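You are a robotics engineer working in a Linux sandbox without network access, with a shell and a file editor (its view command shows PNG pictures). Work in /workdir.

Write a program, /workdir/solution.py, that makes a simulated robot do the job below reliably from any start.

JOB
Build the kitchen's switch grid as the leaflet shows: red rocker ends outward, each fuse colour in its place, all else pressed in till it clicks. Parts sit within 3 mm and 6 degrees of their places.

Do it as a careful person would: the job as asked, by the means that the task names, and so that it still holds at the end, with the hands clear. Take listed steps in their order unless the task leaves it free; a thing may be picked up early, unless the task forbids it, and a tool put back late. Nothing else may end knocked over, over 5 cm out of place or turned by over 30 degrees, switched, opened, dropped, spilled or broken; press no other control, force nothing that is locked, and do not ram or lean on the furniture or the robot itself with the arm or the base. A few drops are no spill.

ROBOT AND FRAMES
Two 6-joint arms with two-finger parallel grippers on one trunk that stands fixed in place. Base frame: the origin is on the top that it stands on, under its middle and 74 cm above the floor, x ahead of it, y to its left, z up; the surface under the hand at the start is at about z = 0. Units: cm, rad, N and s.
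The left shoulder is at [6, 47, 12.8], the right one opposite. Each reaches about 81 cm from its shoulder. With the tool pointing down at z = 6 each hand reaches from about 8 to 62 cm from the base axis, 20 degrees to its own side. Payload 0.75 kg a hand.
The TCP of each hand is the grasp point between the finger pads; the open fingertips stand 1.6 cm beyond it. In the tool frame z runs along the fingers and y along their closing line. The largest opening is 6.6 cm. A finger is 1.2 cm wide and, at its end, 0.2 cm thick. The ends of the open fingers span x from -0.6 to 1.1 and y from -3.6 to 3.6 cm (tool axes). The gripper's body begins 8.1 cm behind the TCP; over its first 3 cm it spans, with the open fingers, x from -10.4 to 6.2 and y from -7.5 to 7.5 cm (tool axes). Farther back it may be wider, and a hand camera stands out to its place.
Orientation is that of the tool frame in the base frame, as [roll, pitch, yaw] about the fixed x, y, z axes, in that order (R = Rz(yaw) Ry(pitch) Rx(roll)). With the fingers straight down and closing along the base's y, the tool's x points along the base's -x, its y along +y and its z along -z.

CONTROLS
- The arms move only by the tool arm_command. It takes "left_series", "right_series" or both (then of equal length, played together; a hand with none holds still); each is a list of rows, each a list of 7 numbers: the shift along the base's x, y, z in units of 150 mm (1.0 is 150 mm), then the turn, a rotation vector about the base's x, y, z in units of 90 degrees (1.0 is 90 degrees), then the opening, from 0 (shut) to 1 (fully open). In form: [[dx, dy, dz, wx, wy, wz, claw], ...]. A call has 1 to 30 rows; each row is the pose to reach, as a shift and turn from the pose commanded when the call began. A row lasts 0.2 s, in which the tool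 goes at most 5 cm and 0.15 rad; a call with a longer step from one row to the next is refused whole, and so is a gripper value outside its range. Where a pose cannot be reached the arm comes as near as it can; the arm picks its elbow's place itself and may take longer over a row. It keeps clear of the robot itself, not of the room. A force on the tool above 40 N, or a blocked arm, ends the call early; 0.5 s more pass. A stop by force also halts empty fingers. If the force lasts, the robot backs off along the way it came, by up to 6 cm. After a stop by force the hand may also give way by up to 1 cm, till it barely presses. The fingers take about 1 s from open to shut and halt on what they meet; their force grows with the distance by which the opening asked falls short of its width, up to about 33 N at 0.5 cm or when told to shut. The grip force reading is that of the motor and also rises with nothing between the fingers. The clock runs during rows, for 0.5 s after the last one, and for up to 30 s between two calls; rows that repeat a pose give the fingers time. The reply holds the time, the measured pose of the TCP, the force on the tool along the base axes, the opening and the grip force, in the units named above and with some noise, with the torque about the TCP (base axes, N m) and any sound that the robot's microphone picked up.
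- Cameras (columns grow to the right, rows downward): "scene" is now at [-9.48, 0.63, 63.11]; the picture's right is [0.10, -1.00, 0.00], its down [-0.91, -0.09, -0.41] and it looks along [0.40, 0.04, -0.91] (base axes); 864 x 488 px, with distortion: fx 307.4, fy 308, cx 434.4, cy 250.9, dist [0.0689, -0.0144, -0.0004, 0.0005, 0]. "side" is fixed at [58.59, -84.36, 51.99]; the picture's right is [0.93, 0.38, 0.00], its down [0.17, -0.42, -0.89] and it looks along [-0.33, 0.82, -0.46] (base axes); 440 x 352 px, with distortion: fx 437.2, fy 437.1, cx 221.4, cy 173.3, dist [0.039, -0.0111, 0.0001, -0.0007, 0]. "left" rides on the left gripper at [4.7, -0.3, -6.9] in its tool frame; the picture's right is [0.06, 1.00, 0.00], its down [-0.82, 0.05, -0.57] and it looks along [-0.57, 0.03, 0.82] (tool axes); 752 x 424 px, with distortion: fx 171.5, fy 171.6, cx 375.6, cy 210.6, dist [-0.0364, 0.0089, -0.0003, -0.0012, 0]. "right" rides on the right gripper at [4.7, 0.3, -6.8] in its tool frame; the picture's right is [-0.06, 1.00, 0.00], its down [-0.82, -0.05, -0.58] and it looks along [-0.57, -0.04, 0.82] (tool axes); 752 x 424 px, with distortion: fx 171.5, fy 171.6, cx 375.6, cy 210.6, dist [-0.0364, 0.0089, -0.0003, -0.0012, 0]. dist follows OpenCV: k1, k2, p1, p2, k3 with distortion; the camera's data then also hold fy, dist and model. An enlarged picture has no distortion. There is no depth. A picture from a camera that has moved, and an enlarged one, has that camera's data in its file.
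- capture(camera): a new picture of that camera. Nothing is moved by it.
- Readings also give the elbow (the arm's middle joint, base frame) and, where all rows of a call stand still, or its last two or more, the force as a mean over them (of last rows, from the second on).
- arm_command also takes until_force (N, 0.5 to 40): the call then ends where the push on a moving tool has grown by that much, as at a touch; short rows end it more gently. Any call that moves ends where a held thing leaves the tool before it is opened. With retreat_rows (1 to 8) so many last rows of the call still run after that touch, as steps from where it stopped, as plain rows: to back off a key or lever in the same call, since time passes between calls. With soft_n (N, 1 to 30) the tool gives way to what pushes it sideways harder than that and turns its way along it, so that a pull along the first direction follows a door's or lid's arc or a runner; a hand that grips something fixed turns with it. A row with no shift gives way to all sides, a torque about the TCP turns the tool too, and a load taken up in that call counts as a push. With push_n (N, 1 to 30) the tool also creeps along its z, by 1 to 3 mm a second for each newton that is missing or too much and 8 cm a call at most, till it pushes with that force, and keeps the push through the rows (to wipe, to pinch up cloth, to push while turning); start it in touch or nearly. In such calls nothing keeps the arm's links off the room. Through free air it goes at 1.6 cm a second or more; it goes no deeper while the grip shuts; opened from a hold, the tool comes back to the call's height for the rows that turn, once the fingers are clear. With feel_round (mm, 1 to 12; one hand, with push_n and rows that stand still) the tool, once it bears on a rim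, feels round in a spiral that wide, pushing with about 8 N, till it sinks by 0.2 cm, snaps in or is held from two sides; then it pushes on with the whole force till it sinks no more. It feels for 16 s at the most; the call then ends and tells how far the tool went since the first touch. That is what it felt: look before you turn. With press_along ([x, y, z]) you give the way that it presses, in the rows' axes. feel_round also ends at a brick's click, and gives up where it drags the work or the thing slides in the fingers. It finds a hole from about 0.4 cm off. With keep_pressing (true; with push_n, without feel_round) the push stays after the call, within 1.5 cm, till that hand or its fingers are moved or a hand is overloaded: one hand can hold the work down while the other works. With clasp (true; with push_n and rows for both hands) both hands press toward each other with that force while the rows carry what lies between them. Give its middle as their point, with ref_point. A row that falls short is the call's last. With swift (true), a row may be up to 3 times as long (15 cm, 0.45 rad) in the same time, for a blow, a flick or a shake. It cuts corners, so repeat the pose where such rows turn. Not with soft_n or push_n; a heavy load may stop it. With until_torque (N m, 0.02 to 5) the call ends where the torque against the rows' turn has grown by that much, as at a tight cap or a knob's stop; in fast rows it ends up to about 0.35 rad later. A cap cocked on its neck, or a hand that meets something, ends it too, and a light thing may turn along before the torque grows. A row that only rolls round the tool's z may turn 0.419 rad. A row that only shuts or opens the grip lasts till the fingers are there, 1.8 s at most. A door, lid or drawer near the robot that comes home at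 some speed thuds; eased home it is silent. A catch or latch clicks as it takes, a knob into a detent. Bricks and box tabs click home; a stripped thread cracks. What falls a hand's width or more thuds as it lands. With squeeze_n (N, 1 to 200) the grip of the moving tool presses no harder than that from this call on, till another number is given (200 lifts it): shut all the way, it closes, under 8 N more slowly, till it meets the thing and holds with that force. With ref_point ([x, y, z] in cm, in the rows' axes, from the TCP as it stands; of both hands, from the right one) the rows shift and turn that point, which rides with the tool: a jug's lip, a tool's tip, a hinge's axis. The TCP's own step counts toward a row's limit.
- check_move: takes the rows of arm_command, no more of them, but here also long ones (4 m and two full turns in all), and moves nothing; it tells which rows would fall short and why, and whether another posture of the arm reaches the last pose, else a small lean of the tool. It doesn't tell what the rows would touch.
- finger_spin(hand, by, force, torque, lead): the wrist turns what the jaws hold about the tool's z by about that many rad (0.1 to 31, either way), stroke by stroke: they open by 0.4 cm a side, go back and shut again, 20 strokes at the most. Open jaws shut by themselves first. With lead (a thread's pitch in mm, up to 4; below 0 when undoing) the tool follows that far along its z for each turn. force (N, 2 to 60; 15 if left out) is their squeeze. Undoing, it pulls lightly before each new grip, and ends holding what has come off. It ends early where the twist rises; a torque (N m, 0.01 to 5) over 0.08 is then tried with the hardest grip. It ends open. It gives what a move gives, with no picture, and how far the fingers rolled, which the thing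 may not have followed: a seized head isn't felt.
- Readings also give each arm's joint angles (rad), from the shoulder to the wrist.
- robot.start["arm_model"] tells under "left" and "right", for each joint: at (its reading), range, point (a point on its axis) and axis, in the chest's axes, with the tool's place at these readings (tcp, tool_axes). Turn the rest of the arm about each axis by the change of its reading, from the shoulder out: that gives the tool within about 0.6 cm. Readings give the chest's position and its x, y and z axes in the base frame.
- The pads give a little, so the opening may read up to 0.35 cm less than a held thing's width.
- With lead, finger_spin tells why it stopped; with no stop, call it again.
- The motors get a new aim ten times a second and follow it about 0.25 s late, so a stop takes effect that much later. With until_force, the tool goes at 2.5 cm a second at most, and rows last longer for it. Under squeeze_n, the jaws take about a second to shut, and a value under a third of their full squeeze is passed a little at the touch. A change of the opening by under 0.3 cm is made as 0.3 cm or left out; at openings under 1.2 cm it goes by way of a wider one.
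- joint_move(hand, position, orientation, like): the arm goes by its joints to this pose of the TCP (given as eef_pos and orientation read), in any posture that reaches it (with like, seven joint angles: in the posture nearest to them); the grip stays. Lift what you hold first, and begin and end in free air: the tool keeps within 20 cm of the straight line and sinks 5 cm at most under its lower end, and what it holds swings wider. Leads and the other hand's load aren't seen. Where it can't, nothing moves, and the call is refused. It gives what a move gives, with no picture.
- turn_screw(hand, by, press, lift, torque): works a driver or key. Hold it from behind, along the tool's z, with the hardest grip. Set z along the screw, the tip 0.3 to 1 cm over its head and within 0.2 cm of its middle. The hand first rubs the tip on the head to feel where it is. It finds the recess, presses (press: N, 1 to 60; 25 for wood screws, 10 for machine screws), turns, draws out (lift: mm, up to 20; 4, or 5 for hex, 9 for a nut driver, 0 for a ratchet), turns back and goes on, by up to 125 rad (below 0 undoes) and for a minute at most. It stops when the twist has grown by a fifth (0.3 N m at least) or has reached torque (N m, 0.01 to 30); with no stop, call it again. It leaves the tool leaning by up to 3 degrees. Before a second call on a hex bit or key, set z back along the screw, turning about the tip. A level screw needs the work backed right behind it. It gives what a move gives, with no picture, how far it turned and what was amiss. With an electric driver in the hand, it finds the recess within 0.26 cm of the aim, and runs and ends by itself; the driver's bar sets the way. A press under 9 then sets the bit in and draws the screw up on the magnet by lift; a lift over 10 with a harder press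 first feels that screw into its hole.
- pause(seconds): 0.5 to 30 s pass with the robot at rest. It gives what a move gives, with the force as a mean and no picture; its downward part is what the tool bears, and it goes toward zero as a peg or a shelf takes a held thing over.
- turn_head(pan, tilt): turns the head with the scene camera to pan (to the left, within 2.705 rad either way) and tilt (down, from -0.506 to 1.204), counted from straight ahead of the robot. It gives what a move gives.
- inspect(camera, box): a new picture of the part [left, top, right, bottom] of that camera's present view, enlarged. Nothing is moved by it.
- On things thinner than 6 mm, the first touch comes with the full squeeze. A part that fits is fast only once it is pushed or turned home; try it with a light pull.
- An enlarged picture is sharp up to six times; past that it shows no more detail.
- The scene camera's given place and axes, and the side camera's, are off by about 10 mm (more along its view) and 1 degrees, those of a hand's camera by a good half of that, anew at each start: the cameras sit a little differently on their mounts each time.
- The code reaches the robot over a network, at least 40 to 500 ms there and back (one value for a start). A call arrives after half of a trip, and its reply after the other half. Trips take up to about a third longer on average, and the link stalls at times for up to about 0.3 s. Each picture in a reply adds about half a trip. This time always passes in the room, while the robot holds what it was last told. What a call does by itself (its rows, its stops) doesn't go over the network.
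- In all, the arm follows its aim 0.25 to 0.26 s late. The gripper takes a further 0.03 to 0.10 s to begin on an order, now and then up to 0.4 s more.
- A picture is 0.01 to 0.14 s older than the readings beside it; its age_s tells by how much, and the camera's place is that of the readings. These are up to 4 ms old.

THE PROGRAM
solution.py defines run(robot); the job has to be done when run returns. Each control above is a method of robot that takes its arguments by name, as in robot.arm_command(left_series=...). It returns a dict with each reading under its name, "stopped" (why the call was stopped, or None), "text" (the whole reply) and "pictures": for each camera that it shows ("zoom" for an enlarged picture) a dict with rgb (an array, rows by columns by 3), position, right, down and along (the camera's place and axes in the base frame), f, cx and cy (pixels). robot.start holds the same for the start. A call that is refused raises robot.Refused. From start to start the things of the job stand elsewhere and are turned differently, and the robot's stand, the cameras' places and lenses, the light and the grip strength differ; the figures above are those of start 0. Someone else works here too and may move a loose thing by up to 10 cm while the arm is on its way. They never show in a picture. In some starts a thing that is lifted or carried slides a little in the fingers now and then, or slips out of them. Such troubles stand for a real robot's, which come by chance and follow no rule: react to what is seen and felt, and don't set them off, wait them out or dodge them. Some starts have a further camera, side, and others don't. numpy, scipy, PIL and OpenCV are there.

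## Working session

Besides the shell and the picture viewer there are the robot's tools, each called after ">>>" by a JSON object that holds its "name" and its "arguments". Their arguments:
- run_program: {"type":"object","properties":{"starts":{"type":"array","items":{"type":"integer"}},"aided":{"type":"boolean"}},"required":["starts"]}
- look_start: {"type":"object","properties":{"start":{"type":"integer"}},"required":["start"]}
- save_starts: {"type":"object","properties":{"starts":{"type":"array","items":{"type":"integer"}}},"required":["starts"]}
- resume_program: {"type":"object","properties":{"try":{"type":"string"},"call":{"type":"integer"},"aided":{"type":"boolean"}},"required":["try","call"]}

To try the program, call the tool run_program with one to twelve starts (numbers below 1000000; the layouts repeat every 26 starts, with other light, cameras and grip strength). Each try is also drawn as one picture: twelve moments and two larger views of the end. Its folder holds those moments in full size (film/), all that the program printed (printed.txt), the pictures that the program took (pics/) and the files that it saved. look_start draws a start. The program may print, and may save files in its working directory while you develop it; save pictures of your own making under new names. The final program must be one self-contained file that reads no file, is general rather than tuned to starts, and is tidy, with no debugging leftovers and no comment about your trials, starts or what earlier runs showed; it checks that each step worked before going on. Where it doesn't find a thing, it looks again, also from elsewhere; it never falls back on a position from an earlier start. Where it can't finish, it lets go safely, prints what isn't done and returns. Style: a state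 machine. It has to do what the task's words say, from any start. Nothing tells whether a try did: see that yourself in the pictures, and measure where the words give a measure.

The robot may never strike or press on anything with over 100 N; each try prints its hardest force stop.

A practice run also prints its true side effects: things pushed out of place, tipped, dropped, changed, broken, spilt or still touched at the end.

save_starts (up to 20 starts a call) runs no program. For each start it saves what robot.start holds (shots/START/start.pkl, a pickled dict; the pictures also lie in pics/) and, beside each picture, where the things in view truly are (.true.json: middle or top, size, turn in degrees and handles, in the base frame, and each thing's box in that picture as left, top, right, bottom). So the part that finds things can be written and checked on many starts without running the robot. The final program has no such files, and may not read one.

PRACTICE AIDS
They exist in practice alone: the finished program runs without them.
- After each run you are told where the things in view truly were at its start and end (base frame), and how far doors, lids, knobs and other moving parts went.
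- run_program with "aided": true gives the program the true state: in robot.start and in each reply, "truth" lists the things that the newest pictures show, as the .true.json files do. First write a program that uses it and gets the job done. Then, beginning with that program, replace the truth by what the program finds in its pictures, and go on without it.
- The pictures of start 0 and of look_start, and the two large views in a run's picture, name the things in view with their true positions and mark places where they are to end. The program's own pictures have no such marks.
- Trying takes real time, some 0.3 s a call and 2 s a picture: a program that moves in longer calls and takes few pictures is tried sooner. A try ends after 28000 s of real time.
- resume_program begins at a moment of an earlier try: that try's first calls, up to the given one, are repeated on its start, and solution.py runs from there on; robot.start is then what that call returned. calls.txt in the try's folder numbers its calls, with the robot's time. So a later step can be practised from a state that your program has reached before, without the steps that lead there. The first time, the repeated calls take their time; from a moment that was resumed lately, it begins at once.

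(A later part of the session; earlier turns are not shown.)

```bash
cd /workdir; cat src/h_plan.py src/i_job.py
```

```text
# ---------------------------------------------------------------- planning

DOWN = np.diag([-1.0, 1.0, -1.0])
HOVER = 2.8     # how far behind a grip the hand stops to look


class Grip:
    """The pose of the finger tips in a part's frame; seats tells whether the part can be put in like this."""

    def __init__(self, T, width, room, cost, seats):
        self.T, self.width, self.opening, self.cost, self.seats = T, width, min(width + room, 6.6), cost, seats


def fan(middle, line, width, room, widest, cost=0.0, depths=()):
    """Grips about one closing line: the y axis turned by a rotation vector. Without depths the tips stay over the middle, and the grips can seat the part."""
    grips = []
    for slant, flip in itertools.product(np.radians(np.arange(-widest, widest + 1, 7)), (0, np.pi)):
        R = rot(line) @ rot(EY * slant) @ DOWN @ rot(EZ * flip)
        if not depths:
            grips.append(Grip(pose(middle + R[:, 2] * (0.3, 0.3, 0) + EZ * 0.5 * abs(np.sin(slant)), R),
                              width, room, cost + 2.5 * slant ** 2 + abs(slant), True))
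        grips += [Grip(pose(middle + depth * R[:, 2], R), width, room, cost + 2 * (depths[0] - depth), False) for depth in depths]
    return grips


@functools.lru_cache(maxsize=None)
def grips_for(kind):
    along, across, upright = 0 * EZ, EZ * np.pi / 2, EX * np.pi / 2
    if kind in ('switch', 'holder'):
        bezel, height = (3.4, 3.8) if kind == 'switch' else (2.55, 3.58)
        return (fan((0, 0, 0.38), along, bezel, 1.3, 35) + fan((0, 0, 0.12), along, 4.6, 1.3, 140, 0, (0.75, 0.4))
                + fan((0, 0, 0.75), along, bezel, 1.2, 63, 0.6, (0.25,)) + fan((0, 0, 0.12), across, 2.5, 1.3, 140, 0.5, (0.75,))
                + fan((0, 0, height / 2 - 2.4), upright, height, 1.3, 182, 0.5, (0.6, 0.2)))
    if kind in FUSES:
        return (fan((0, 0, 0.17), along, 2.0, 1.2, 35) + fan((0, 0, 0.17), across, 1.4, 1.1, 21, 0.4)
                + fan((0, 0, 0.45), along, 2.0, 1.2, 140, 0, (0.45, 0.3, 0.15)) + fan((0, 0, 0.45), across, 1.4, 1.2, 140, 0.3, (0.55, 0.3))
                + fan((0, 0, -0.9), upright, 3.6, 1.2, 182, 0.8, (0.35,)))
    if kind == 'grommet':
        lines = np.outer(np.arange(8) * np.pi / 8, EZ)
        return ([grip for line in lines for grip in fan((0, 0, 0.3), line, 2.6, 1.2, 14) + fan((0, 0, 0.45), line, 2.6, 1.2, 182, 0, (0.5, 0.25, 0.05))]
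                + fan((0, 0, 0.15), upright, 1.5, 1.3, 182, 0.5, (0.5,)))
    if kind == 'frame':
        places = [((x, 0), along, 2.1) for x in COLUMNS]
        places += [((x, y), across, 3.3) for x in COLUMNS[1:3] for y in (-4.0, -2.2, 2.2, 4.0)]
        return [grip for place, line, width in places for grip in fan((*place, -0.72), line, width, 1.3, 28, 0.15 * np.hypot(*place))]
    places = [((x, 2.3), across, 3.36) for x in COLUMNS[1:3]] + [((x, 2.3), across, 2.08) for x in (-6.36, 6.36)]
    places += [((x, 6.13), along, 2.54) for x in COLUMNS]
    return [grip for place, line, width in places for grip in fan((*place, -0.4), line, width, 1.2, 28, 0.15 * np.hypot(*place))]


@functools.lru_cache(maxsize=None)
def finger_points(opening):
    points = []
    for side, back in itertools.product((-1, 1), (0, 0.35, 0.7, 1.2, 1.8, 2.6, 3.8, 5.2, 6.6)):
        xs = np.linspace(-0.5 - 0.372 * back, 0.5 + 0.19 * back + 0.5 * (back > 6), 3)
        points += [(x, side * (opening / 2 + y), -back) for x in xs for y in (0.107 * back, min(0.17 + 0.473 * back, 2.9))]
    return np.array(points)


# Points on the gripper's rail, its two cameras and the wrist, in the tip frame.
BODY = np.array([(x, y, -back) for x, backs, width in (
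    (2.5, (9.2, 12.5), 7.7), (-2.5, (9.2, 12.5), 7.7), (4.9, (8.5,), 1), (6.0, (9.8,), 1), (-4.2, (9.8,), 2.4), (-7.3, (11.5,), 2.4),
    (-10.7, (10.6,), 2.4), (-11.6, (14.5,), 2.4), (4, (15, 18, 22), 3.5), (-4, (18, 22), 3.5))
    for back in backs for y in np.linspace(-width, width, 2 + int(width / 1.6))])
BARE = Relief([])


def headroom(relief, tips, points, margin):
    """For each tip pose: the least height of some points of the hand over what lies within a margin of them."""
    placed = points @ np.swapaxes(tips[..., :3, :3], -1, -2) + tips[..., None, :3, 3]
    return (placed[..., 2] - relief.at(placed, margin)).min(-1)


def awkwardness(arm, relief, tips, opening, lift, daring=0.0):
    """A cost for each tip pose: infinite where the hand cannot be there or that much higher."""
    cost = np.full(len(tips), np.inf)
    k = np.flatnonzero(arm.can_reach(tips) & arm.can_reach(raised(tips, lift)) & (tips[:, 2, 2] < -0.42))
    k = k[headroom(relief, tips[k], BODY, 1.5 - daring) > 0.9 - daring]
    k = k[headroom(relief, tips[k], finger_points(opening), 0.125 - daring / 4) > 0.02 - daring / 4]
    good = tips[k]
    cost[k] = (0.8 * (headroom(relief, good, finger_points(opening), 0.5) < 0)
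               + 0.6 * np.clip(2.5 - headroom(relief, good, BODY, 2.0), 0, 2)
               + 0.4 * ~arm.can_reach(raised(good, lift), 0.08) + 0.3 * ~arm.can_reach(raised(good, lift), 0.2)
               + 0.03 * arm.calibration.rough_angles(good)[:, 5] ** 2 + 0.5 * (1 + good[:, 2, 2]) + np.abs(good[:, 2, 1]))
    return cost


class Plan:
    """An arm takes a part with a grip, and brings it to a seat or else sets it down; goal is the part's pose there."""

    def __init__(self, cost, arm, part, grip, goal, seat=None):
        self.cost, self.arm, self.part, self.grip, self.goal, self.seat = cost, arm, part, grip, goal, seat


class Planner:
    """Finds the easiest way to get a part into its seat, or nearer to that."""

    def __init__(self, world, arms, part, daring=0.0, holding=None):
        """holding is the plan by which the part has been taken already, if it has."""
        self.world, self.arms, self.part, self.daring = world, arms, part, daring
        self.relief, self.grips = world.relief(part), grips_for(part.kind)
        self.picking = {arm: self.costs(arm, self.grips, part.T, True) if holding is None else
                        np.array([0 if arm is holding.arm and grip is holding.grip else np.inf for grip in self.grips]) for arm in arms}

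    def costs(self, arm, grips, T, picking):
        """The cost of each grip on the part at this pose, as it is taken there or let go."""
        cost = np.zeros(len(grips))
        for opening in {grip.opening for grip in grips}:
            k = [k for k, grip in enumerate(grips) if grip.opening == opening]
            tips = T @ np.array([grips[j].T for j in k])
            cost[k] = awkwardness(arm, self.relief, tips, opening if picking else grips[k[0]].width + 0.5, 4.0, self.daring)
            if picking:
                cost[k] += np.where(headroom(self.relief, backed(tips, HOVER), BODY, 0.5) > 0.3, 0, np.inf)
                cost[k] += np.where(headroom(self.relief, backed(tips, HOVER / 2), finger_points(opening), 0) > 0, 0, np.inf)
        return cost

    def seatings(self, arm, seat):
        """Each way for an arm to hold the part in a seat, as (cost, number of the grip, the part's pose)."""
        numbers = [k for k, grip in enumerate(self.grips) if grip.seats]
        short = seat.depth + 0.3 if seat.kind == 'plate' else 0.05
        return [(cost + self.grips[k].cost, k, T) for T in self.world.housing.T @ seat.poses
                for k, cost in zip(numbers, self.costs(arm, [self.grips[k] for k in numbers], raised(T, short), False)) if cost < np.inf]

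    def direct(self, seats):
        plans = [Plan(cost + self.picking[arm][k], arm, self.part, self.grips[k], T, seat)
                 for arm in self.arms if self.picking[arm].min() < np.inf
                 for seat in seats for cost, k, T in self.seatings(arm, seat) if self.picking[arm][k] < np.inf]
        return min(plans, key=lambda plan: plan.cost, default=None)

    def spots(self):
        """Level, roomy places on the table, with a cost for each."""
        points = np.array(list(itertools.product(np.arange(9, 46, 2.0), np.arange(-42, 43, 2.0), [0.0])))
        points[:, 2] = self.relief.at(points)
        room = 2.8 if family_of(self.part.kind) == 'module' else 2.0
        flat = (self.relief.at(points, room) - self.relief.at(points, -room) < 0.05) & (points[:, 2] < BOARD_TOP + 0.05)
        flat &= (self.relief.at(points, room + 1.0) < points[:, 2] + 1.3) & (Relief([], self.world.barred).at(points, 4) == 0)
        points = points[flat]
        crowded = self.relief.at(points, room + 3) > points[:, 2] + 1.3
        return points, 0.5 * crowded + 0.01 * np.linalg.norm(points - self.part.middle, axis=1)

    def setting_down(self, stance, takers, slant):
        """The easiest way to put the part elsewhere in a stance (its pose on a level top at the origin),
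        such that one of the takers can then grip it at about this slant from its top."""
        points, spot_cost = self.spots()
        places = poses(points[:, None], spin(2, np.arange(18) * np.pi / 9)).reshape(-1, 4, 4) @ stance
        ahead = np.arccos(np.clip(stance[2, 2], -1, 1)) - slant
        ready = sorted((grip for grip in self.grips if abs(grip.T[1, 1]) > 0.99 and grip.seats == (slant == 0)),
                       key=lambda grip: grip.cost / 9 + abs(np.arccos(-grip.T[2, 2]) - slant) + abs(np.arccos(-(stance @ grip.T)[2, 2]) - ahead))
        later = [awkwardness(arm, self.relief, places @ grip.T, grip.opening, 5.0, self.daring) for arm in takers for grip in ready[:2]]
        place_cost = np.repeat(spot_cost, 18) + np.min(later, 0)
        places, place_cost = places[place_cost < np.inf], place_cost[place_cost < np.inf]
        options = [(grip.cost + grip.seats + cost + 0.5 * (1 + (stance @ grip.T)[2, 2]), arm, grip) for arm in self.arms
                   for grip, cost in zip(self.grips, self.picking[arm])
                   if cost < np.inf and abs((stance @ grip.T)[2, 1]) < 0.1
                   and headroom(BARE, stance @ grip.T, BODY, 0) > 0.9 - self.daring
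                   and headroom(BARE, stance @ grip.T, finger_points(grip.opening), 0) > 0.05]
        best = None
        for cost, arm, grip in sorted(options, key=lambda option: option[0])[:16]:
            if len(places) and (best is None or cost < best.cost):
                total = cost + awkwardness(arm, self.relief, places @ grip.T, grip.opening, 5.0, self.daring) + place_cost
                if total.min() < (np.inf if best is None else best.cost):
                    best = Plan(total.min(), arm, self.part, grip, places[total.argmin()])
        return best

    def detour(self, seats):
        """Stands the part up where an arm that reaches a seat can take it, or else lays it on its side in the open."""
        ease = {arm: min((way[0] for seat in seats for way in self.seatings(arm, seat)), default=np.inf) for arm in self.arms}
        takers = [arm for arm in self.arms if ease[arm] <= min(ease.values()) + 0.8]
        plan = self.setting_down(pose((0, 0, -self.part.shape.low[2])), takers, 0)
        if plan is None:
            stances = [pose((0, 0, self.part.shape.high[0]), rot(EY * way * np.pi / 2)) for way in (-1, 1)]
            plans = [self.setting_down(stance, self.arms, 0.98) for stance in stances]
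            plan = min(filter(None, plans), key=lambda plan: plan.cost, default=None)
            if plan:
                plan.cost += 3
        return plan

    def best(self, seats):
        plan = self.direct(seats)
        if self.part.kind not in World.LARGE and (plan is None or plan.cost > 3):
            detour = self.detour(seats)
            if detour and (plan is None or detour.cost + 3 < plan.cost):
                detour.cost += 3
                return detour
        return plan


def way_to(arm, relief, goal):
    """Tip poses that lead from where the arm is to the goal, high enough over everything."""
    start, points = arm.tip, np.vstack([finger_points(round(arm.width, 1))[::4], BODY])
    if arm.held:
        points = np.vstack([points, apply(arm.held.T, arm.held.shape.corners)])
    q = arm.calibration.rough_angles(np.array([start, goal]))
    shares = np.linspace(0, 1, 25)[:, None]
    turned = np.array([arm.calibration.tip(angles)[:3, :3] for angles in q[0] + shares * (q[1] - q[0])])
    line = poses((start[:3, 3] + shares * (goal[:3, 3] - start[:3, 3])) * (1, 1, 0), turned)
    height = 1.8 - headroom(relief, line, points, 2.0).min()
    corners = [raised(T, height - T[2, 3]) for T in (start, goal) if T[2, 3] < height]
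    for T in corners:
        for _ in range(12):
            if not arm.can_reach(T):
                T[:2, 3] += unit(arm.chain.shoulder[:2] - T[:2, 3])
    return [*corners, goal]


# ---------------------------------------------------------------- the job

def pointing_down(x, y, z, yaw=0.0, slant=0.0):
    return pose((x, y, z), rot(EZ * yaw) @ rot(EY * slant) @ DOWN)


class Job:
    """A state machine: each state is a method that does one step, checks it and returns the next state."""

    def __init__(self, robot):
        self.robot = robot
        self.arms = [Arm(robot, hand) for hand in ('left', 'right')]
        self.world = World(robot, self.arms)
        self.plan = None

    # ------------------------------------------------------------ helpers

    @property
    def arm(self):
        return self.plan.arm

    def open_seats(self):
        """The empty seats of the first step that is not finished."""
        steps = ([seat for seat in step if not seat.filled] for step in self.world.steps)
        return next(filter(None, steps), [])

    def travel(self, arm, goal, opening=None):
        for other in self.arms:
            if other is not arm:
                self.park(other)
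        way = way_to(arm, self.world.relief(), goal)
        if opening is not None:
            arm.claw = min(opening / arm.FULL_OPENING, 1.0)
        arm.move(*way, pace=arm.FAST)

    def park(self, arm):
        rest = pointing_down(24, 45 * arm.side, 24)
        if gap(arm.tip, rest)[0] > 4:
            arm.move(*(way_to(arm, self.world.relief(), rest) if self.world.large else [rest]), pace=arm.FAST)

    def look(self, arm, point, zoom=1.8):
        view = arm.look(apply(inv(arm.tip), point), zoom)
        self.world.orient(arm, view)
        return view

    def check_hold(self, view):
        """Measures how the part sits in the fingers."""
        arm, held = self.arm, self.arm.held
        if arm.width < self.plan.grip.width - 1.0:
            arm.held = None
            raise Trouble(f'the {held.kind} has slipped out')
        others = [arm.in_view()[0], *self.world.landmarks(), *self.world.loose]
        T, eye = arm.tip @ held.T, view.T[:3, 3]
        reach = int(np.clip(0.5 * view.f / np.linalg.norm(T[:3, 3] - eye), 6, 20))
        fit = Fit(view, [(held.shape, T)], T, others, (reach, reach // 2, 4, 2, 2), (0.3, 0.3, 0.3, 0.1, 0.1, 0.1))
        print('    hold sup %.2f n %d' % (fit.support, fit.count), (offset(inv(arm.tip) @ fit.T, held.T) * (10, 10, 10, 57, 57, 57)).round(1))  # dev
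        dev_picture(view, [(held.shape, fit.T), *self.world.landmarks()], others[:1], 'hold')  # dev
        if fit.support > 0.2:
            held.T = inv(arm.tip) @ fit.T
        return fit.support > 0.2

    def sight_housing(self, view):
        """The housing's pose as this view shows it."""
        world = self.world
        others = [*self.arm.in_view(), *world.loose]
        fit = Fit(view, [world.housing, *world.seated()], world.housing.T, others, (8, 5, 3, 2), (0.3, 0.3, 0.05, 0.004, 0.004, 0.02))
        print('    housing sup %.2f n %d' % (fit.support, fit.count), (offset(fit.T, world.housing.T) * (10, 10, 10, 57, 57, 57)).round(1))  # dev
        if fit.support < 0.22:
            raise Trouble('the housing is not where it was')
        return fit.T

    # ------------------------------------------------------------ states

    def begin(self):
        for arm in self.arms:
            self.park(arm)
        self.robot.turn_head(pan=0, tilt=1.0)
        self.world.map_table()
        self.world.map_surroundings()
        self.world.survey()
        return self.calibrate

    def calibrate(self):
        for arm in self.arms[::-1]:
            views = []
            for x, y, yaw, slant in ((26, 27, -0.3, 0), (24, 20, -1.8, 0.35), (24, 22, 0.7, -0.45), (21, 14, -0.6, 0)):
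                self.travel(arm, pointing_down(x, y * arm.side, 15, yaw * arm.side, slant))
                views.append(arm.look((0, 0, 4), 1.5))
            arm.find_fingers(views)
            for view in views:
                arm.calibration.travelled(1.5)
                self.world.orient(arm, view)
        return self.choose

    def choose(self):
        seats = self.open_seats()
        if not seats:
            return self.finish
        parts = [part for part in [*self.world.loose, *self.world.large.values()] if any(part.kind == seat.kind for seat in seats)]
        for daring in (0.0, 0.5, 1.0):
            plans = [Planner(self.world, self.arms, part, daring).best([s for s in seats if s.kind == part.kind]) for part in parts]
            self.plan = min(filter(None, plans), key=lambda plan: plan.cost, default=None)
            if self.plan:
                return self.approach
        raise Trouble(f'no {seats[0].kind} can be taken')

    def approach(self):
        """Hovers over the part and takes a close look at it."""
        plan, arm, part = self.plan, self.arm, self.plan.part
        dev_plan(plan)  # dev
        self.travel(arm, backed(part.T @ plan.grip.T, HOVER), plan.grip.opening)
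        view = self.look(arm, part.middle)
        before = part.T
        if not self.world.examine(view, part, arm.in_view()):
            raise Trouble(f'the {part.kind} is not where it was')
        distance, angle = gap(part.T, before)
        return self.grasp if distance < 0.7 and angle < 0.2 and plan.grip in grips_for(part.kind) else self.choose

    def grasp(self):
        plan, arm, part = self.plan, self.arm, self.plan.part
        goal = part.T @ plan.grip.T
        arm.move(backed(goal, HOVER - 0.8))
        arm.settle(goal, 0.2)
        arm.move(0.0, hold=1)
        print('    width %.2f of %.2f' % (arm.width, plan.grip.width), (offset(arm.tip, goal) * (10, 10, 10, 57, 57, 57)).round(1))  # dev
        if not -0.6 < arm.width - plan.grip.width < 0.3:
            arm.move(plan.grip.opening, backed(arm.tip, HOVER), touching=True)
            return self.approach
        self.world.remove(part)
        arm.held = Thing(part.kind, inv(plan.grip.T))
        arm.held.T = shifted(arm.held.T, offset(inv(arm.tip) @ part.T, arm.held.T)[:3] * (1, 0, 1))
        return self.line_up if plan.seat else self.set_down

    def set_down(self):
        plan, arm = self.plan, self.arm
        self.travel(arm, raised(plan.goal, 2.5) @ inv(arm.held.T))
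        self.check_hold(self.look(arm, arm.tip[:3, 3], 1.6))
        goal = plan.goal @ inv(arm.held.T)
        arm.settle(raised(goal, 0.5), 0.3, tries=1)
        arm.move(goal, force=-1.5 * EZ, pace=arm.SLOW)
        print('    down', (offset(arm.tip, goal) * (10, 10, 10, 57, 57, 57)).round(1), arm.force)  # dev
        part, arm.held = Thing(arm.held.kind, arm.tip @ arm.held.T), None
        part.T = pose((*part.T[:2, 3], plan.goal[2, 3]), plan.goal[:3, :3])
        arm.move(min(plan.grip.opening + 0.3, 6.6), touching=True)
        arm.move(raised(backed(arm.tip, 2.0), 1.5))
        self.world.add(part)
        return self.choose

    def line_up(self):
        """Brings the part to just over its seat, by sight."""
        plan, arm, seat = self.plan, self.arm, self.plan.seat
        large = seat.kind in World.LARGE
        hover = raised(plan.goal, seat.depth + (1.0 if seat.kind == 'grommet' else 1.7)) @ inv(arm.held.T)
        if large:
            aside = unit(hover[:3, 1] * (1, 1, 0))
            self.travel(arm, shifted(hover, 11 * aside * np.sign(aside @ (arm.chain.shoulder - hover[:3, 3])) + 0.5 * EZ))
            view = self.look(arm, arm.tip[:3, 3], 1.0)
            plan.goal = seat.nearest(self.sight_housing(view), plan.goal)
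            arm.move(raised(plan.goal, seat.depth + 1.7) @ inv(arm.held.T))
        else:
            self.travel(arm, hover)
        for _ in range(4):
            view = self.look(arm, raised(plan.goal, seat.depth)[:3, 3], 1.3 if large or seat.kind == 'grommet' else 1.8)
            self.check_hold(view)
            if not large:
                plan.goal = seat.nearest(self.sight_housing(view), plan.goal)
            over = raised(plan.goal, seat.depth + 0.35)
            print('    over', (offset(arm.tip @ arm.held.T, over) * (10, 10, 10, 57, 57, 57)).round(1))  # dev
            distance, angle = gap(arm.tip @ arm.held.T, over)
            if distance < 0.25 and angle < 0.025:
                break
            arm.settle(over @ inv(arm.held.T), 0.17)
            if gap(arm.tip @ arm.held.T, over)[0] < 0.2 and distance < 2.0 and not large:
                break
        return self.insert

    def insert(self):
        plan, arm, seat = self.plan, self.arm, self.plan.seat
        goal = plan.goal @ inv(arm.held.T)
        arm.clicked = False
        arm.move(raised(goal, seat.depth - 0.5), pace=arm.SLOW, force=-1.0 * EZ)
        print('    enter', (offset(arm.tip, goal) * (10, 10, 10, 57, 57, 57)).round(1), arm.force)  # dev
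        for k in range(4):
            if arm.tip[2, 3] - goal[2, 3] < seat.depth - (0.2 if seat.kind == 'plate' else 0.3):
                break
            sway = 0.25 + 0.15 * k
            ring = [shifted(goal, (sway * np.cos(a), sway * np.sin(a), seat.depth - 0.5)) for a in np.arange(8) * np.pi / 4]
            arm.move(*ring, raised(goal, seat.depth - 0.5), force=-2.0 * EZ)
            print('    wiggle', (offset(arm.tip, goal) * (10, 10, 10, 57, 57, 57)).round(1), arm.force)  # dev
        else:
            if seat.kind != 'plate':
                raise Trouble(f'the {seat.kind} does not go in')
        if seat.kind != 'plate':
            self.push(goal)
        arm.held = None
        arm.move(arm.width + 0.7, touching=True)
        arm.move(raised(arm.tip, 3.0))
        seat.filled = True
        return self.check_seat if arm.clicked else self.press

    def push(self, goal):
        """Pushes straight down at a pose, harder and harder, till something clicks."""
        arm = self.arm
        for push in (3, 8, 13, 18, 23, 28):
            arm.move(goal, force=-push * EZ, pace=arm.SLOW)
            print('    push', push, (offset(arm.tip, goal) * (10, 10, 10, 57, 57, 57)).round(1), arm.force, arm.width)  # dev
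            if arm.clicked or arm.force[2] > 32:
                break
        arm.move(arm.tip, force=0 * EZ)

    def press(self):
        """Presses the part home with the shut fingers."""
        plan, arm = self.plan, self.arm
        point = {'switch': (0, -1.42, BEZEL_TOP), 'holder': (0, 1.08, BEZEL_TOP)}.get(plan.seat.kind, (0, 0, plan.part.shape.high[2]))
        goal = pose(apply(plan.goal, point), arm.tip[:3, :3])
        goal = raised(goal, 0.5 * abs(goal[2, 0]))
        arm.move(0.0)
        arm.settle(raised(goal, 1.2), 0.2)
        dev_picture(self.look(arm, plan.goal[:3, 3]), self.world.landmarks(), arm.in_view(), 'press')  # dev
        self.push(goal)
        arm.move(raised(arm.tip, 2.5), 4.0)
        return self.check_seat

    def check_seat(self):
        view = self.look(self.arm, self.plan.goal[:3, 3])
        dev_picture(view, self.world.landmarks(), self.arm.in_view(), 'seated')  # dev
        return self.choose

    def recover(self):
        """Takes the hands out of the way and looks at everything again."""
        for arm in self.arms:
            if arm.held and arm.width < self.plan.grip.width - 1.0:
                arm.held = None
            if arm.tip[2, 3] < 12:
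                arm.move(raised(arm.tip, 3.5), touching=True)
            self.park(arm)
        for kind in list(self.world.large):
            if 'board' not in kind and not self.world.follow(kind):
                raise Trouble(f'the {kind} is not to be seen')
        self.world.survey()
        return self.replan if any(arm.held for arm in self.arms) else self.choose

    def replan(self):
        """Finds a new way for the part that is in the hand."""
        part = self.plan.part
        seats = [seat for seat in self.open_seats() if seat.kind == part.kind]
        for daring in (0.0, 0.5, 1.0):
            plan = Planner(self.world, self.arms, part, daring, self.plan).best(seats)
            if plan:
                self.plan = plan
                return self.line_up if plan.seat else self.set_down
        self.plan.goal = part.T
        return self.set_down

    def finish(self):
        for arm in self.arms:
            self.park(arm)
        print('done')
```

>>> {"name": "run_program", "arguments": {"starts": [9,1,11,0]}}

```text
start 9: the program ran to its end; ended at 332 s after 280 calls; force stops 0; side effects: sg fuse1 is still touched; picture: runs/011_start9/film.png
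truly, at the start (base frame, cm): switch housing middle [31.6, 3.2, 3.4], turned -88.0 degrees; fuse carrier middle [47.5, -6.0, 0.6], turned 64.0 degrees; fuse carrier middle [25.6, -9.2, 0.6], turned -49.0 degrees; fuse carrier middle [32.3, -35.0, 1.8], turned 39.0 degrees; fuse carrier middle [24.7, -40.1, 0.6], turned 65.0 degrees; cable grommet middle [29.7, 26.4, 2.0], turned 124.0 degrees; cable grommet middle [26.0, 32.2, 2.0], turned 38.0 degrees; grid frame middle [40.5, 29.5, 2.5], turned -90.0 degrees; switch module middle [38.0, 43.7, 2.0], turned 95.0 degrees; fuse holder middle [30.5, -10.1, 2.1], turned 82.0 degrees; switch module middle [19.4, 17.8, 1.9], turned -136.0 degrees; fuse holder middle [29.4, -19.8, 3.0], turned -90.0 degrees; switch module middle [40.0, 16.5, 2.0], turned -101.0 degrees; fuse holder middle [29.4, -25.2, 3.0], turned -90.0 degrees; switch module middle [28.2, 16.4, 2.0], turned -109.0 degrees; fuse holder middle [36.1, -7.7, 1.8], turned 96.0 degrees
truly, at the end (base frame, cm): switch housing middle [31.6, 3.2, 3.4], turned -88.0 degrees; fuse carrier middle [47.5, -6.0, 0.6], turned 64.0 degrees; fuse carrier middle [25.5, -9.2, 0.7], turned -46.0 degrees; fuse carrier middle [32.3, -35.0, 1.8], turned 39.0 degrees; fuse carrier middle [24.7, -40.1, 0.6], turned 65.0 degrees; cable grommet middle [31.5, 6.6, 2.2], turned 111.0 degrees; cable grommet middle [26.0, 32.2, 2.0], turned 38.0 degrees; grid frame middle [31.6, 3.2, 6.0], turned -88.0 degrees; switch module middle [34.8, 1.9, 6.0], turned -88.0 degrees; fuse holder middle [30.5, -10.1, 2.1], turned 82.0 degrees; switch module middle [19.4, 17.8, 1.9], turned -136.0 degrees; fuse holder middle [29.4, -19.8, 3.0], turned -90.0 degrees; switch module middle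 [40.0, 16.5, 2.0], turned -101.0 degrees; fuse holder middle [29.4, -25.2, 3.0], turned -90.0 degrees; switch module middle [34.7, 4.7, 6.0], turned -88.0 degrees; fuse holder middle [28.4, 4.5, 5.8], turned 92.0 degrees
lt  79 q1.03 sup0.34
  brown fuse [46.8 -5.9  0.7] tilt  85 q0.89 sup0.46
  black fuse [50.1 -4.6  1.3] tilt  74 q0.94 sup0.24
  black fuse [ 22.3 -49.7   1.6] tilt  61 q1.01 sup0.37
  brown fuse [ 31.6 -34.8   1.8] tilt   2 q0.67 sup0.43
[273 313s] choose
[273 313s] approach
  PLAN right red fuse [24.8 -9.1  0.9] tilt 79 w2.0 slant 25 -> 14 spot [ 15.  -16.    0.7] cost 7.1
    orient right blur 11 tries 0 sup 0.61 n 59 [ 0.5 -0.1 -0.3 -4.5  2.5 -3.4]
    examine red fuse q1.02 sup0.33 tilt 85 True [-0.3  2.2 -5.5 -5.4 -2.5 -2.1]
[275 326s] grasp
      settle [ 0.3 -2.6 -1.3 -2.5  5.  -1.2]
      settle [ 0.7 -1.6 -1.5 -0.2  2.  -3.6]
    width 1.87 of 2.00 [ 0.3 -1.6 -1.1 -0.4 -0.  -0.3]

start 1: the program ran to its end; ended at 96 s after 87 calls; force stops 0; side effects: none; picture: runs/011_start1/film.png
truly, at the start (base frame, cm): switch housing middle [27.8, 8.1, 3.4], turned -1.0 degrees; fuse carrier middle [31.5, -33.0, 0.6], turned 123.0 degrees; fuse carrier middle [41.9, -6.6, 3.0], turned 115.0 degrees; fuse carrier middle [16.1, -25.8, 0.6], turned -94.0 degrees; fuse carrier middle [21.1, -5.0, 1.8], turned -179.0 degrees; cable grommet middle [38.9, 44.7, 2.0], turned -72.0 degrees; cable grommet middle [42.7, 19.0, 0.8], turned 140.0 degrees; grid frame middle [40.1, 34.5, 2.5], turned -90.0 degrees; switch module middle [24.1, 45.7, 2.4], turned -16.0 degrees; fuse holder middle [29.4, -9.4, 3.0], turned -90.0 degrees; switch module middle [35.2, 20.7, 1.2], turned -85.0 degrees; fuse holder middle [29.4, -14.8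, 3.0], turned -90.0 degrees; switch module middle [26.4, 33.7, 2.4], turned 16.0 degrees; fuse holder middle [29.4, -20.2, 3.0], turned -90.0 degrees; switch module middle [19.3, 23.3, 2.0], turned 180.0 degrees; fuse holder middle [29.4, -25.6, 3.0], turned -90.0 degrees
truly, at the end (base frame, cm): switch housing middle [27.8, 8.1, 3.4], turned -1.0 degrees; fuse carrier middle [31.5, -33.0, 0.6], turned 123.0 degrees; fuse carrier middle [41.9, -6.6, 3.0], turned 115.0 degrees; fuse carrier middle [16.1, -25.8, 0.6], turned -94.0 degrees; fuse carrier middle [21.1, -5.0, 1.8], turned -179.0 degrees; cable grommet middle [24.4, 8.2, 2.2], turned -103.0 degrees; cable grommet middle [42.7, 19.0, 0.8], turned 140.0 degrees; grid frame middle [39.8, 33.5, 2.5], turned -87.0 degrees; switch module middle [24.1, 45.7, 2.4], turned -16.0 degrees; fuse holder middle [29.4, -9.4, 3.0], turned -90.0 degrees; switch module middle [35.2, 20.7, 1.2], turned -85.0 degrees; fuse holder middle [29.4, -14.8, 3.0], turned -90.0 degrees; switch module middle [26.4, 33.7, 2.4], turned 16.0 degrees; fuse holder middle [29.4, -20.2, 3.0], turned -90.0 degrees; switch module middle [19.3, 23.3, 2.0], turned -180.0 degrees; fuse holder middle [29.4, -25.6, 3.0], turned -90.0 degrees
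 switch     [33.5 19.8  1.3] tilt  85 q1.42 sup0.69
  switch     [22.5 44.8  2.4] tilt  87 q1.32 sup0.56
  switch     [24.7 32.8  2.5] tilt  88 q1.26 sup0.52
  holder     [ 27.4 -26.5   3. ] tilt   0 q1.37 sup0.64
  holder     [ 27.5 -21.1   3. ] tilt   0 q1.35 sup0.64
  holder     [ 27.5 -15.7   3.1] tilt   0 q1.36 sup0.62
  holder     [ 27.5 -10.3   3. ] tilt   0 q1.37 sup0.57
  red fuse   [39.9 -7.6  3. ] tilt   0 q1.22 sup0.50
  grommet    [41.  18.1  0.8] tilt 179 q1.07 sup0.43
  brown fuse [ 14.1 -26.5   0.8] tilt  90 q0.75 sup0.34
  brown fuse [ 29.5 -33.9   0.8] tilt  83 q0.76 sup0.29
  black fuse [19.6 -5.9  1.8] tilt  36 q0.87 sup0.35
[87 81s] choose
TROUBLE no frame can be taken

start 11: the program ran to its end; ended at 160 s after 101 calls; force stops 0; side effects: sg grommet0 is still touched; sg grommet0 does not stay where it was left; picture: runs/011_start11/film.png
truly, at the start (base frame, cm): switch housing middle [23.9, -0.9, 3.4], turned -174.0 degrees; fuse carrier middle [23.8, -30.2, 3.0], turned -90.0 degrees; fuse carrier middle [46.3, -10.5, 0.6], turned -31.0 degrees; fuse carrier middle [21.1, -36.8, 3.0], turned -157.0 degrees; fuse carrier middle [27.1, -44.9, 0.6], turned 50.0 degrees; cable grommet middle [21.4, 33.0, 2.0], turned -127.0 degrees; cable grommet middle [39.2, 37.1, 1.3], turned 173.0 degrees; grid frame middle [40.5, 24.5, 2.5], turned -90.0 degrees; switch module middle [28.4, 35.6, 2.4], turned -145.0 degrees; fuse holder middle [30.0, -16.4, 2.4], turned 161.0 degrees; switch module middle [29.2, 27.2, 3.2], turned -90.0 degrees; fuse holder middle [29.4, -24.8, 3.0], turned -90.0 degrees; switch module middle [39.7, 11.4, 1.7], turned -90.0 degrees; fuse holder middle [19.0, -29.6, 1.2], turned 2.0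 degrees; switch module middle [22.6, 16.6, 2.4], turned -21.0 degrees; fuse holder middle [42.2, -14.6, 2.0], turned 98.0 degrees
truly, at the end (base frame, cm): switch housing middle [23.9, -0.9, 3.4], turned -174.0 degrees; fuse carrier middle [23.8, -30.2, 3.0], turned -90.0 degrees; fuse carrier middle [46.3, -10.5, 0.6], turned -31.0 degrees; fuse carrier middle [21.1, -36.8, 3.0], turned -157.0 degrees; fuse carrier middle [27.1, -44.9, 0.6], turned 50.0 degrees; cable grommet middle [27.5, -0.7, 2.7], turned -118.0 degrees; cable grommet middle [39.2, 37.1, 1.3], turned 173.0 degrees; grid frame middle [40.5, 24.5, 2.5], turned -90.0 degrees; switch module middle [28.4, 35.6, 2.4], turned -145.0 degrees; fuse holder middle [30.0, -16.4, 2.4], turned 161.0 degrees; switch module middle [29.2, 27.2, 3.2], turned -90.0 degrees; fuse holder middle [29.4, -24.8, 3.0], turned -90.0 degrees; switch module middle [39.7, 11.4, 1.7], turned -90.0 degrees; fuse holder middle [19.0, -29.6, 1.2], turned 2.0 degrees; switch module middle [22.6, 16.6, 2.4], turned -21.0 degrees; fuse holder middle [42.2, -14.6, 2.0], turned 98.0 degrees
.9  1.9 -8.1 -3.3  2. ]
    orient left blur 23 tries 2 sup 0.16 n 271 [ 2.4 -0.8 -1.3  1.3 -5.3 -0.4]
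    hold sup 0.16 n 78 [ 1.7  2.6  0.8  0.7 -1.4  0. ]
    housing sup 0.35 n 117 [-1.1 -1.2  0.  -0.   0.   0.2]
    over [ 1.9 -0.7  1.8 -0.4 -0.1  0. ]
      settle [ 1.7 -1.   1.9 -7.  -2.7  0.7]
      settle [ 1.3 -1.1  1.9 -7.1 -2.6  0.7]
[96 148s] insert
    enter [-0.1 -0.5 11.1 -0.3 -0.1 -0.2] [ 0.4  2.2 17.6]
    wiggle [ 0.1 -1.6 11.3 -0.4 -0.3  0. ] [ 3.2 -1.  13.7]
    wiggle [-0.  -2.2 11.2 -0.6 -0.4 -0.2] [ 1.9 -2.5 13.3]
    wiggle [-0.  -2.8 11.  -0.9 -0.5 -0.4] [ 2.7 -2.1 13. ]
    wiggle [-0.3 -2.9 11.  -0.9 -0.5 -0.4] [ 3.9 -2.3 13.2]
TROUBLE the grommet does not go in

start 0: the program ran to its end; ended at 254 s after 196 calls; force stops 0; side effects: none; picture: runs/011_start0/film.png
truly, at the start (base frame, cm): switch housing middle [25.8, -1.3, 3.4], turned 114.0 degrees; fuse carrier middle [42.9, -37.5, 3.0], turned 156.0 degrees; fuse carrier middle [47.6, -16.1, 3.0], turned 25.0 degrees; fuse carrier middle [24.6, -14.0, 0.9], turned -180.0 degrees; fuse carrier middle [16.3, -28.3, 0.6], turned -70.0 degrees; cable grommet middle [27.5, 26.1, 2.0], turned -87.0 degrees; cable grommet middle [18.9, 20.4, 1.3], turned -88.0 degrees; grid frame middle [39.3, 26.7, 2.5], turned -86.0 degrees; switch module middle [28.1, 36.1, 2.4], turned -21.0 degrees; fuse holder middle [27.5, -14.6, 1.8], turned 90.0 degrees; switch module middle [45.3, 13.8, 1.9], turned -98.0 degrees; fuse holder middle [29.4, -24.8, 3.0], turned -90.0 degrees; switch module middle [21.3, 36.9, 2.4], turned -25.0 degrees; fuse holder middle [27.4, -29.5, 2.4], turned -96.0 degrees; switch module middle [25.8, 20.2, 2.4], turned 5.0 degrees; fuse holder middle [29.7, -40.5, 1.8], turned -90.0 degrees
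truly, at the end (base frame, cm): switch housing middle [25.8, -1.3, 3.4], turned 114.0 degrees; fuse carrier middle [42.9, -37.5, 3.0], turned 156.0 degrees; fuse carrier middle [47.6, -16.1, 3.0], turned 25.0 degrees; fuse carrier middle [24.6, -14.0, 0.9], turned -180.0 degrees; fuse carrier middle [16.3, -28.3, 0.6], turned -70.0 degrees; cable grommet middle [27.2, -4.4, 2.2], turned -109.0 degrees; cable grommet middle [18.9, 20.4, 1.3], turned -88.0 degrees; grid frame middle [25.8, -1.3, 6.0], turned 114.0 degrees; switch module middle [28.1, 36.1, 2.4], turned -21.0 degrees; fuse holder middle [27.5, -14.6, 1.8], turned 90.0 degrees; switch module middle [45.3, 13.8, 1.9], turned -98.0 degrees; fuse holder middle [29.4, -24.8, 3.0], turned -90.0 degrees; switch module middle [21.3, 36.9, 2.4], turned -25.0 degrees; fuse holder middle [27.4, -29.5, 2.4], turned -96.0 degrees; switch module middle [23.5, -3.8, 6.0], turned 113.0 degrees; fuse holder middle [29.7, -40.5, 1.8], turned -90.0 degrees
 7.2] 0.0
    push 13 [-0.5  1.   0.1  0.2  0.   0.1] [-3.   6.  12.7] 0.0
    push 18 [-0.6  1.1  0.1  0.2  0.   0. ] [ 0.2  0.2 23.2] 0.0
    push 23 [-0.6  0.9  0.   0.2  0.  -0.1] [ 0.2 -2.1 30. ] 0.0
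    push 28 [-0.8  0.9  0.   0.1  0.   0. ] [-1.6  4.3 34.8] 0.0
[193 250s] check_seat
    orient left blur 5 tries 0 sup 0.47 n 235 [-0.1 -0.  -0.1 -1.2 -0.8 -1.7]
[194 250s] choose
[194 250s] approach
  PLAN left switch [44.9 12.1  2. ] tilt 86 w3.4 slant 53 -> -35 seat [21.6 -2.3  6.3] cost 4.0
    orient left blur 14 tries 0 sup 0.59 n 53 [ 0.1 -0.7  0.6 -0.2  0.5 -0.8]
    examine switch q1.34 sup0.60 tilt 83 True [ 0.4 -0.2 -0.8  0.9  3.2  0.5]
TROUBLE the switch is not where it was
```

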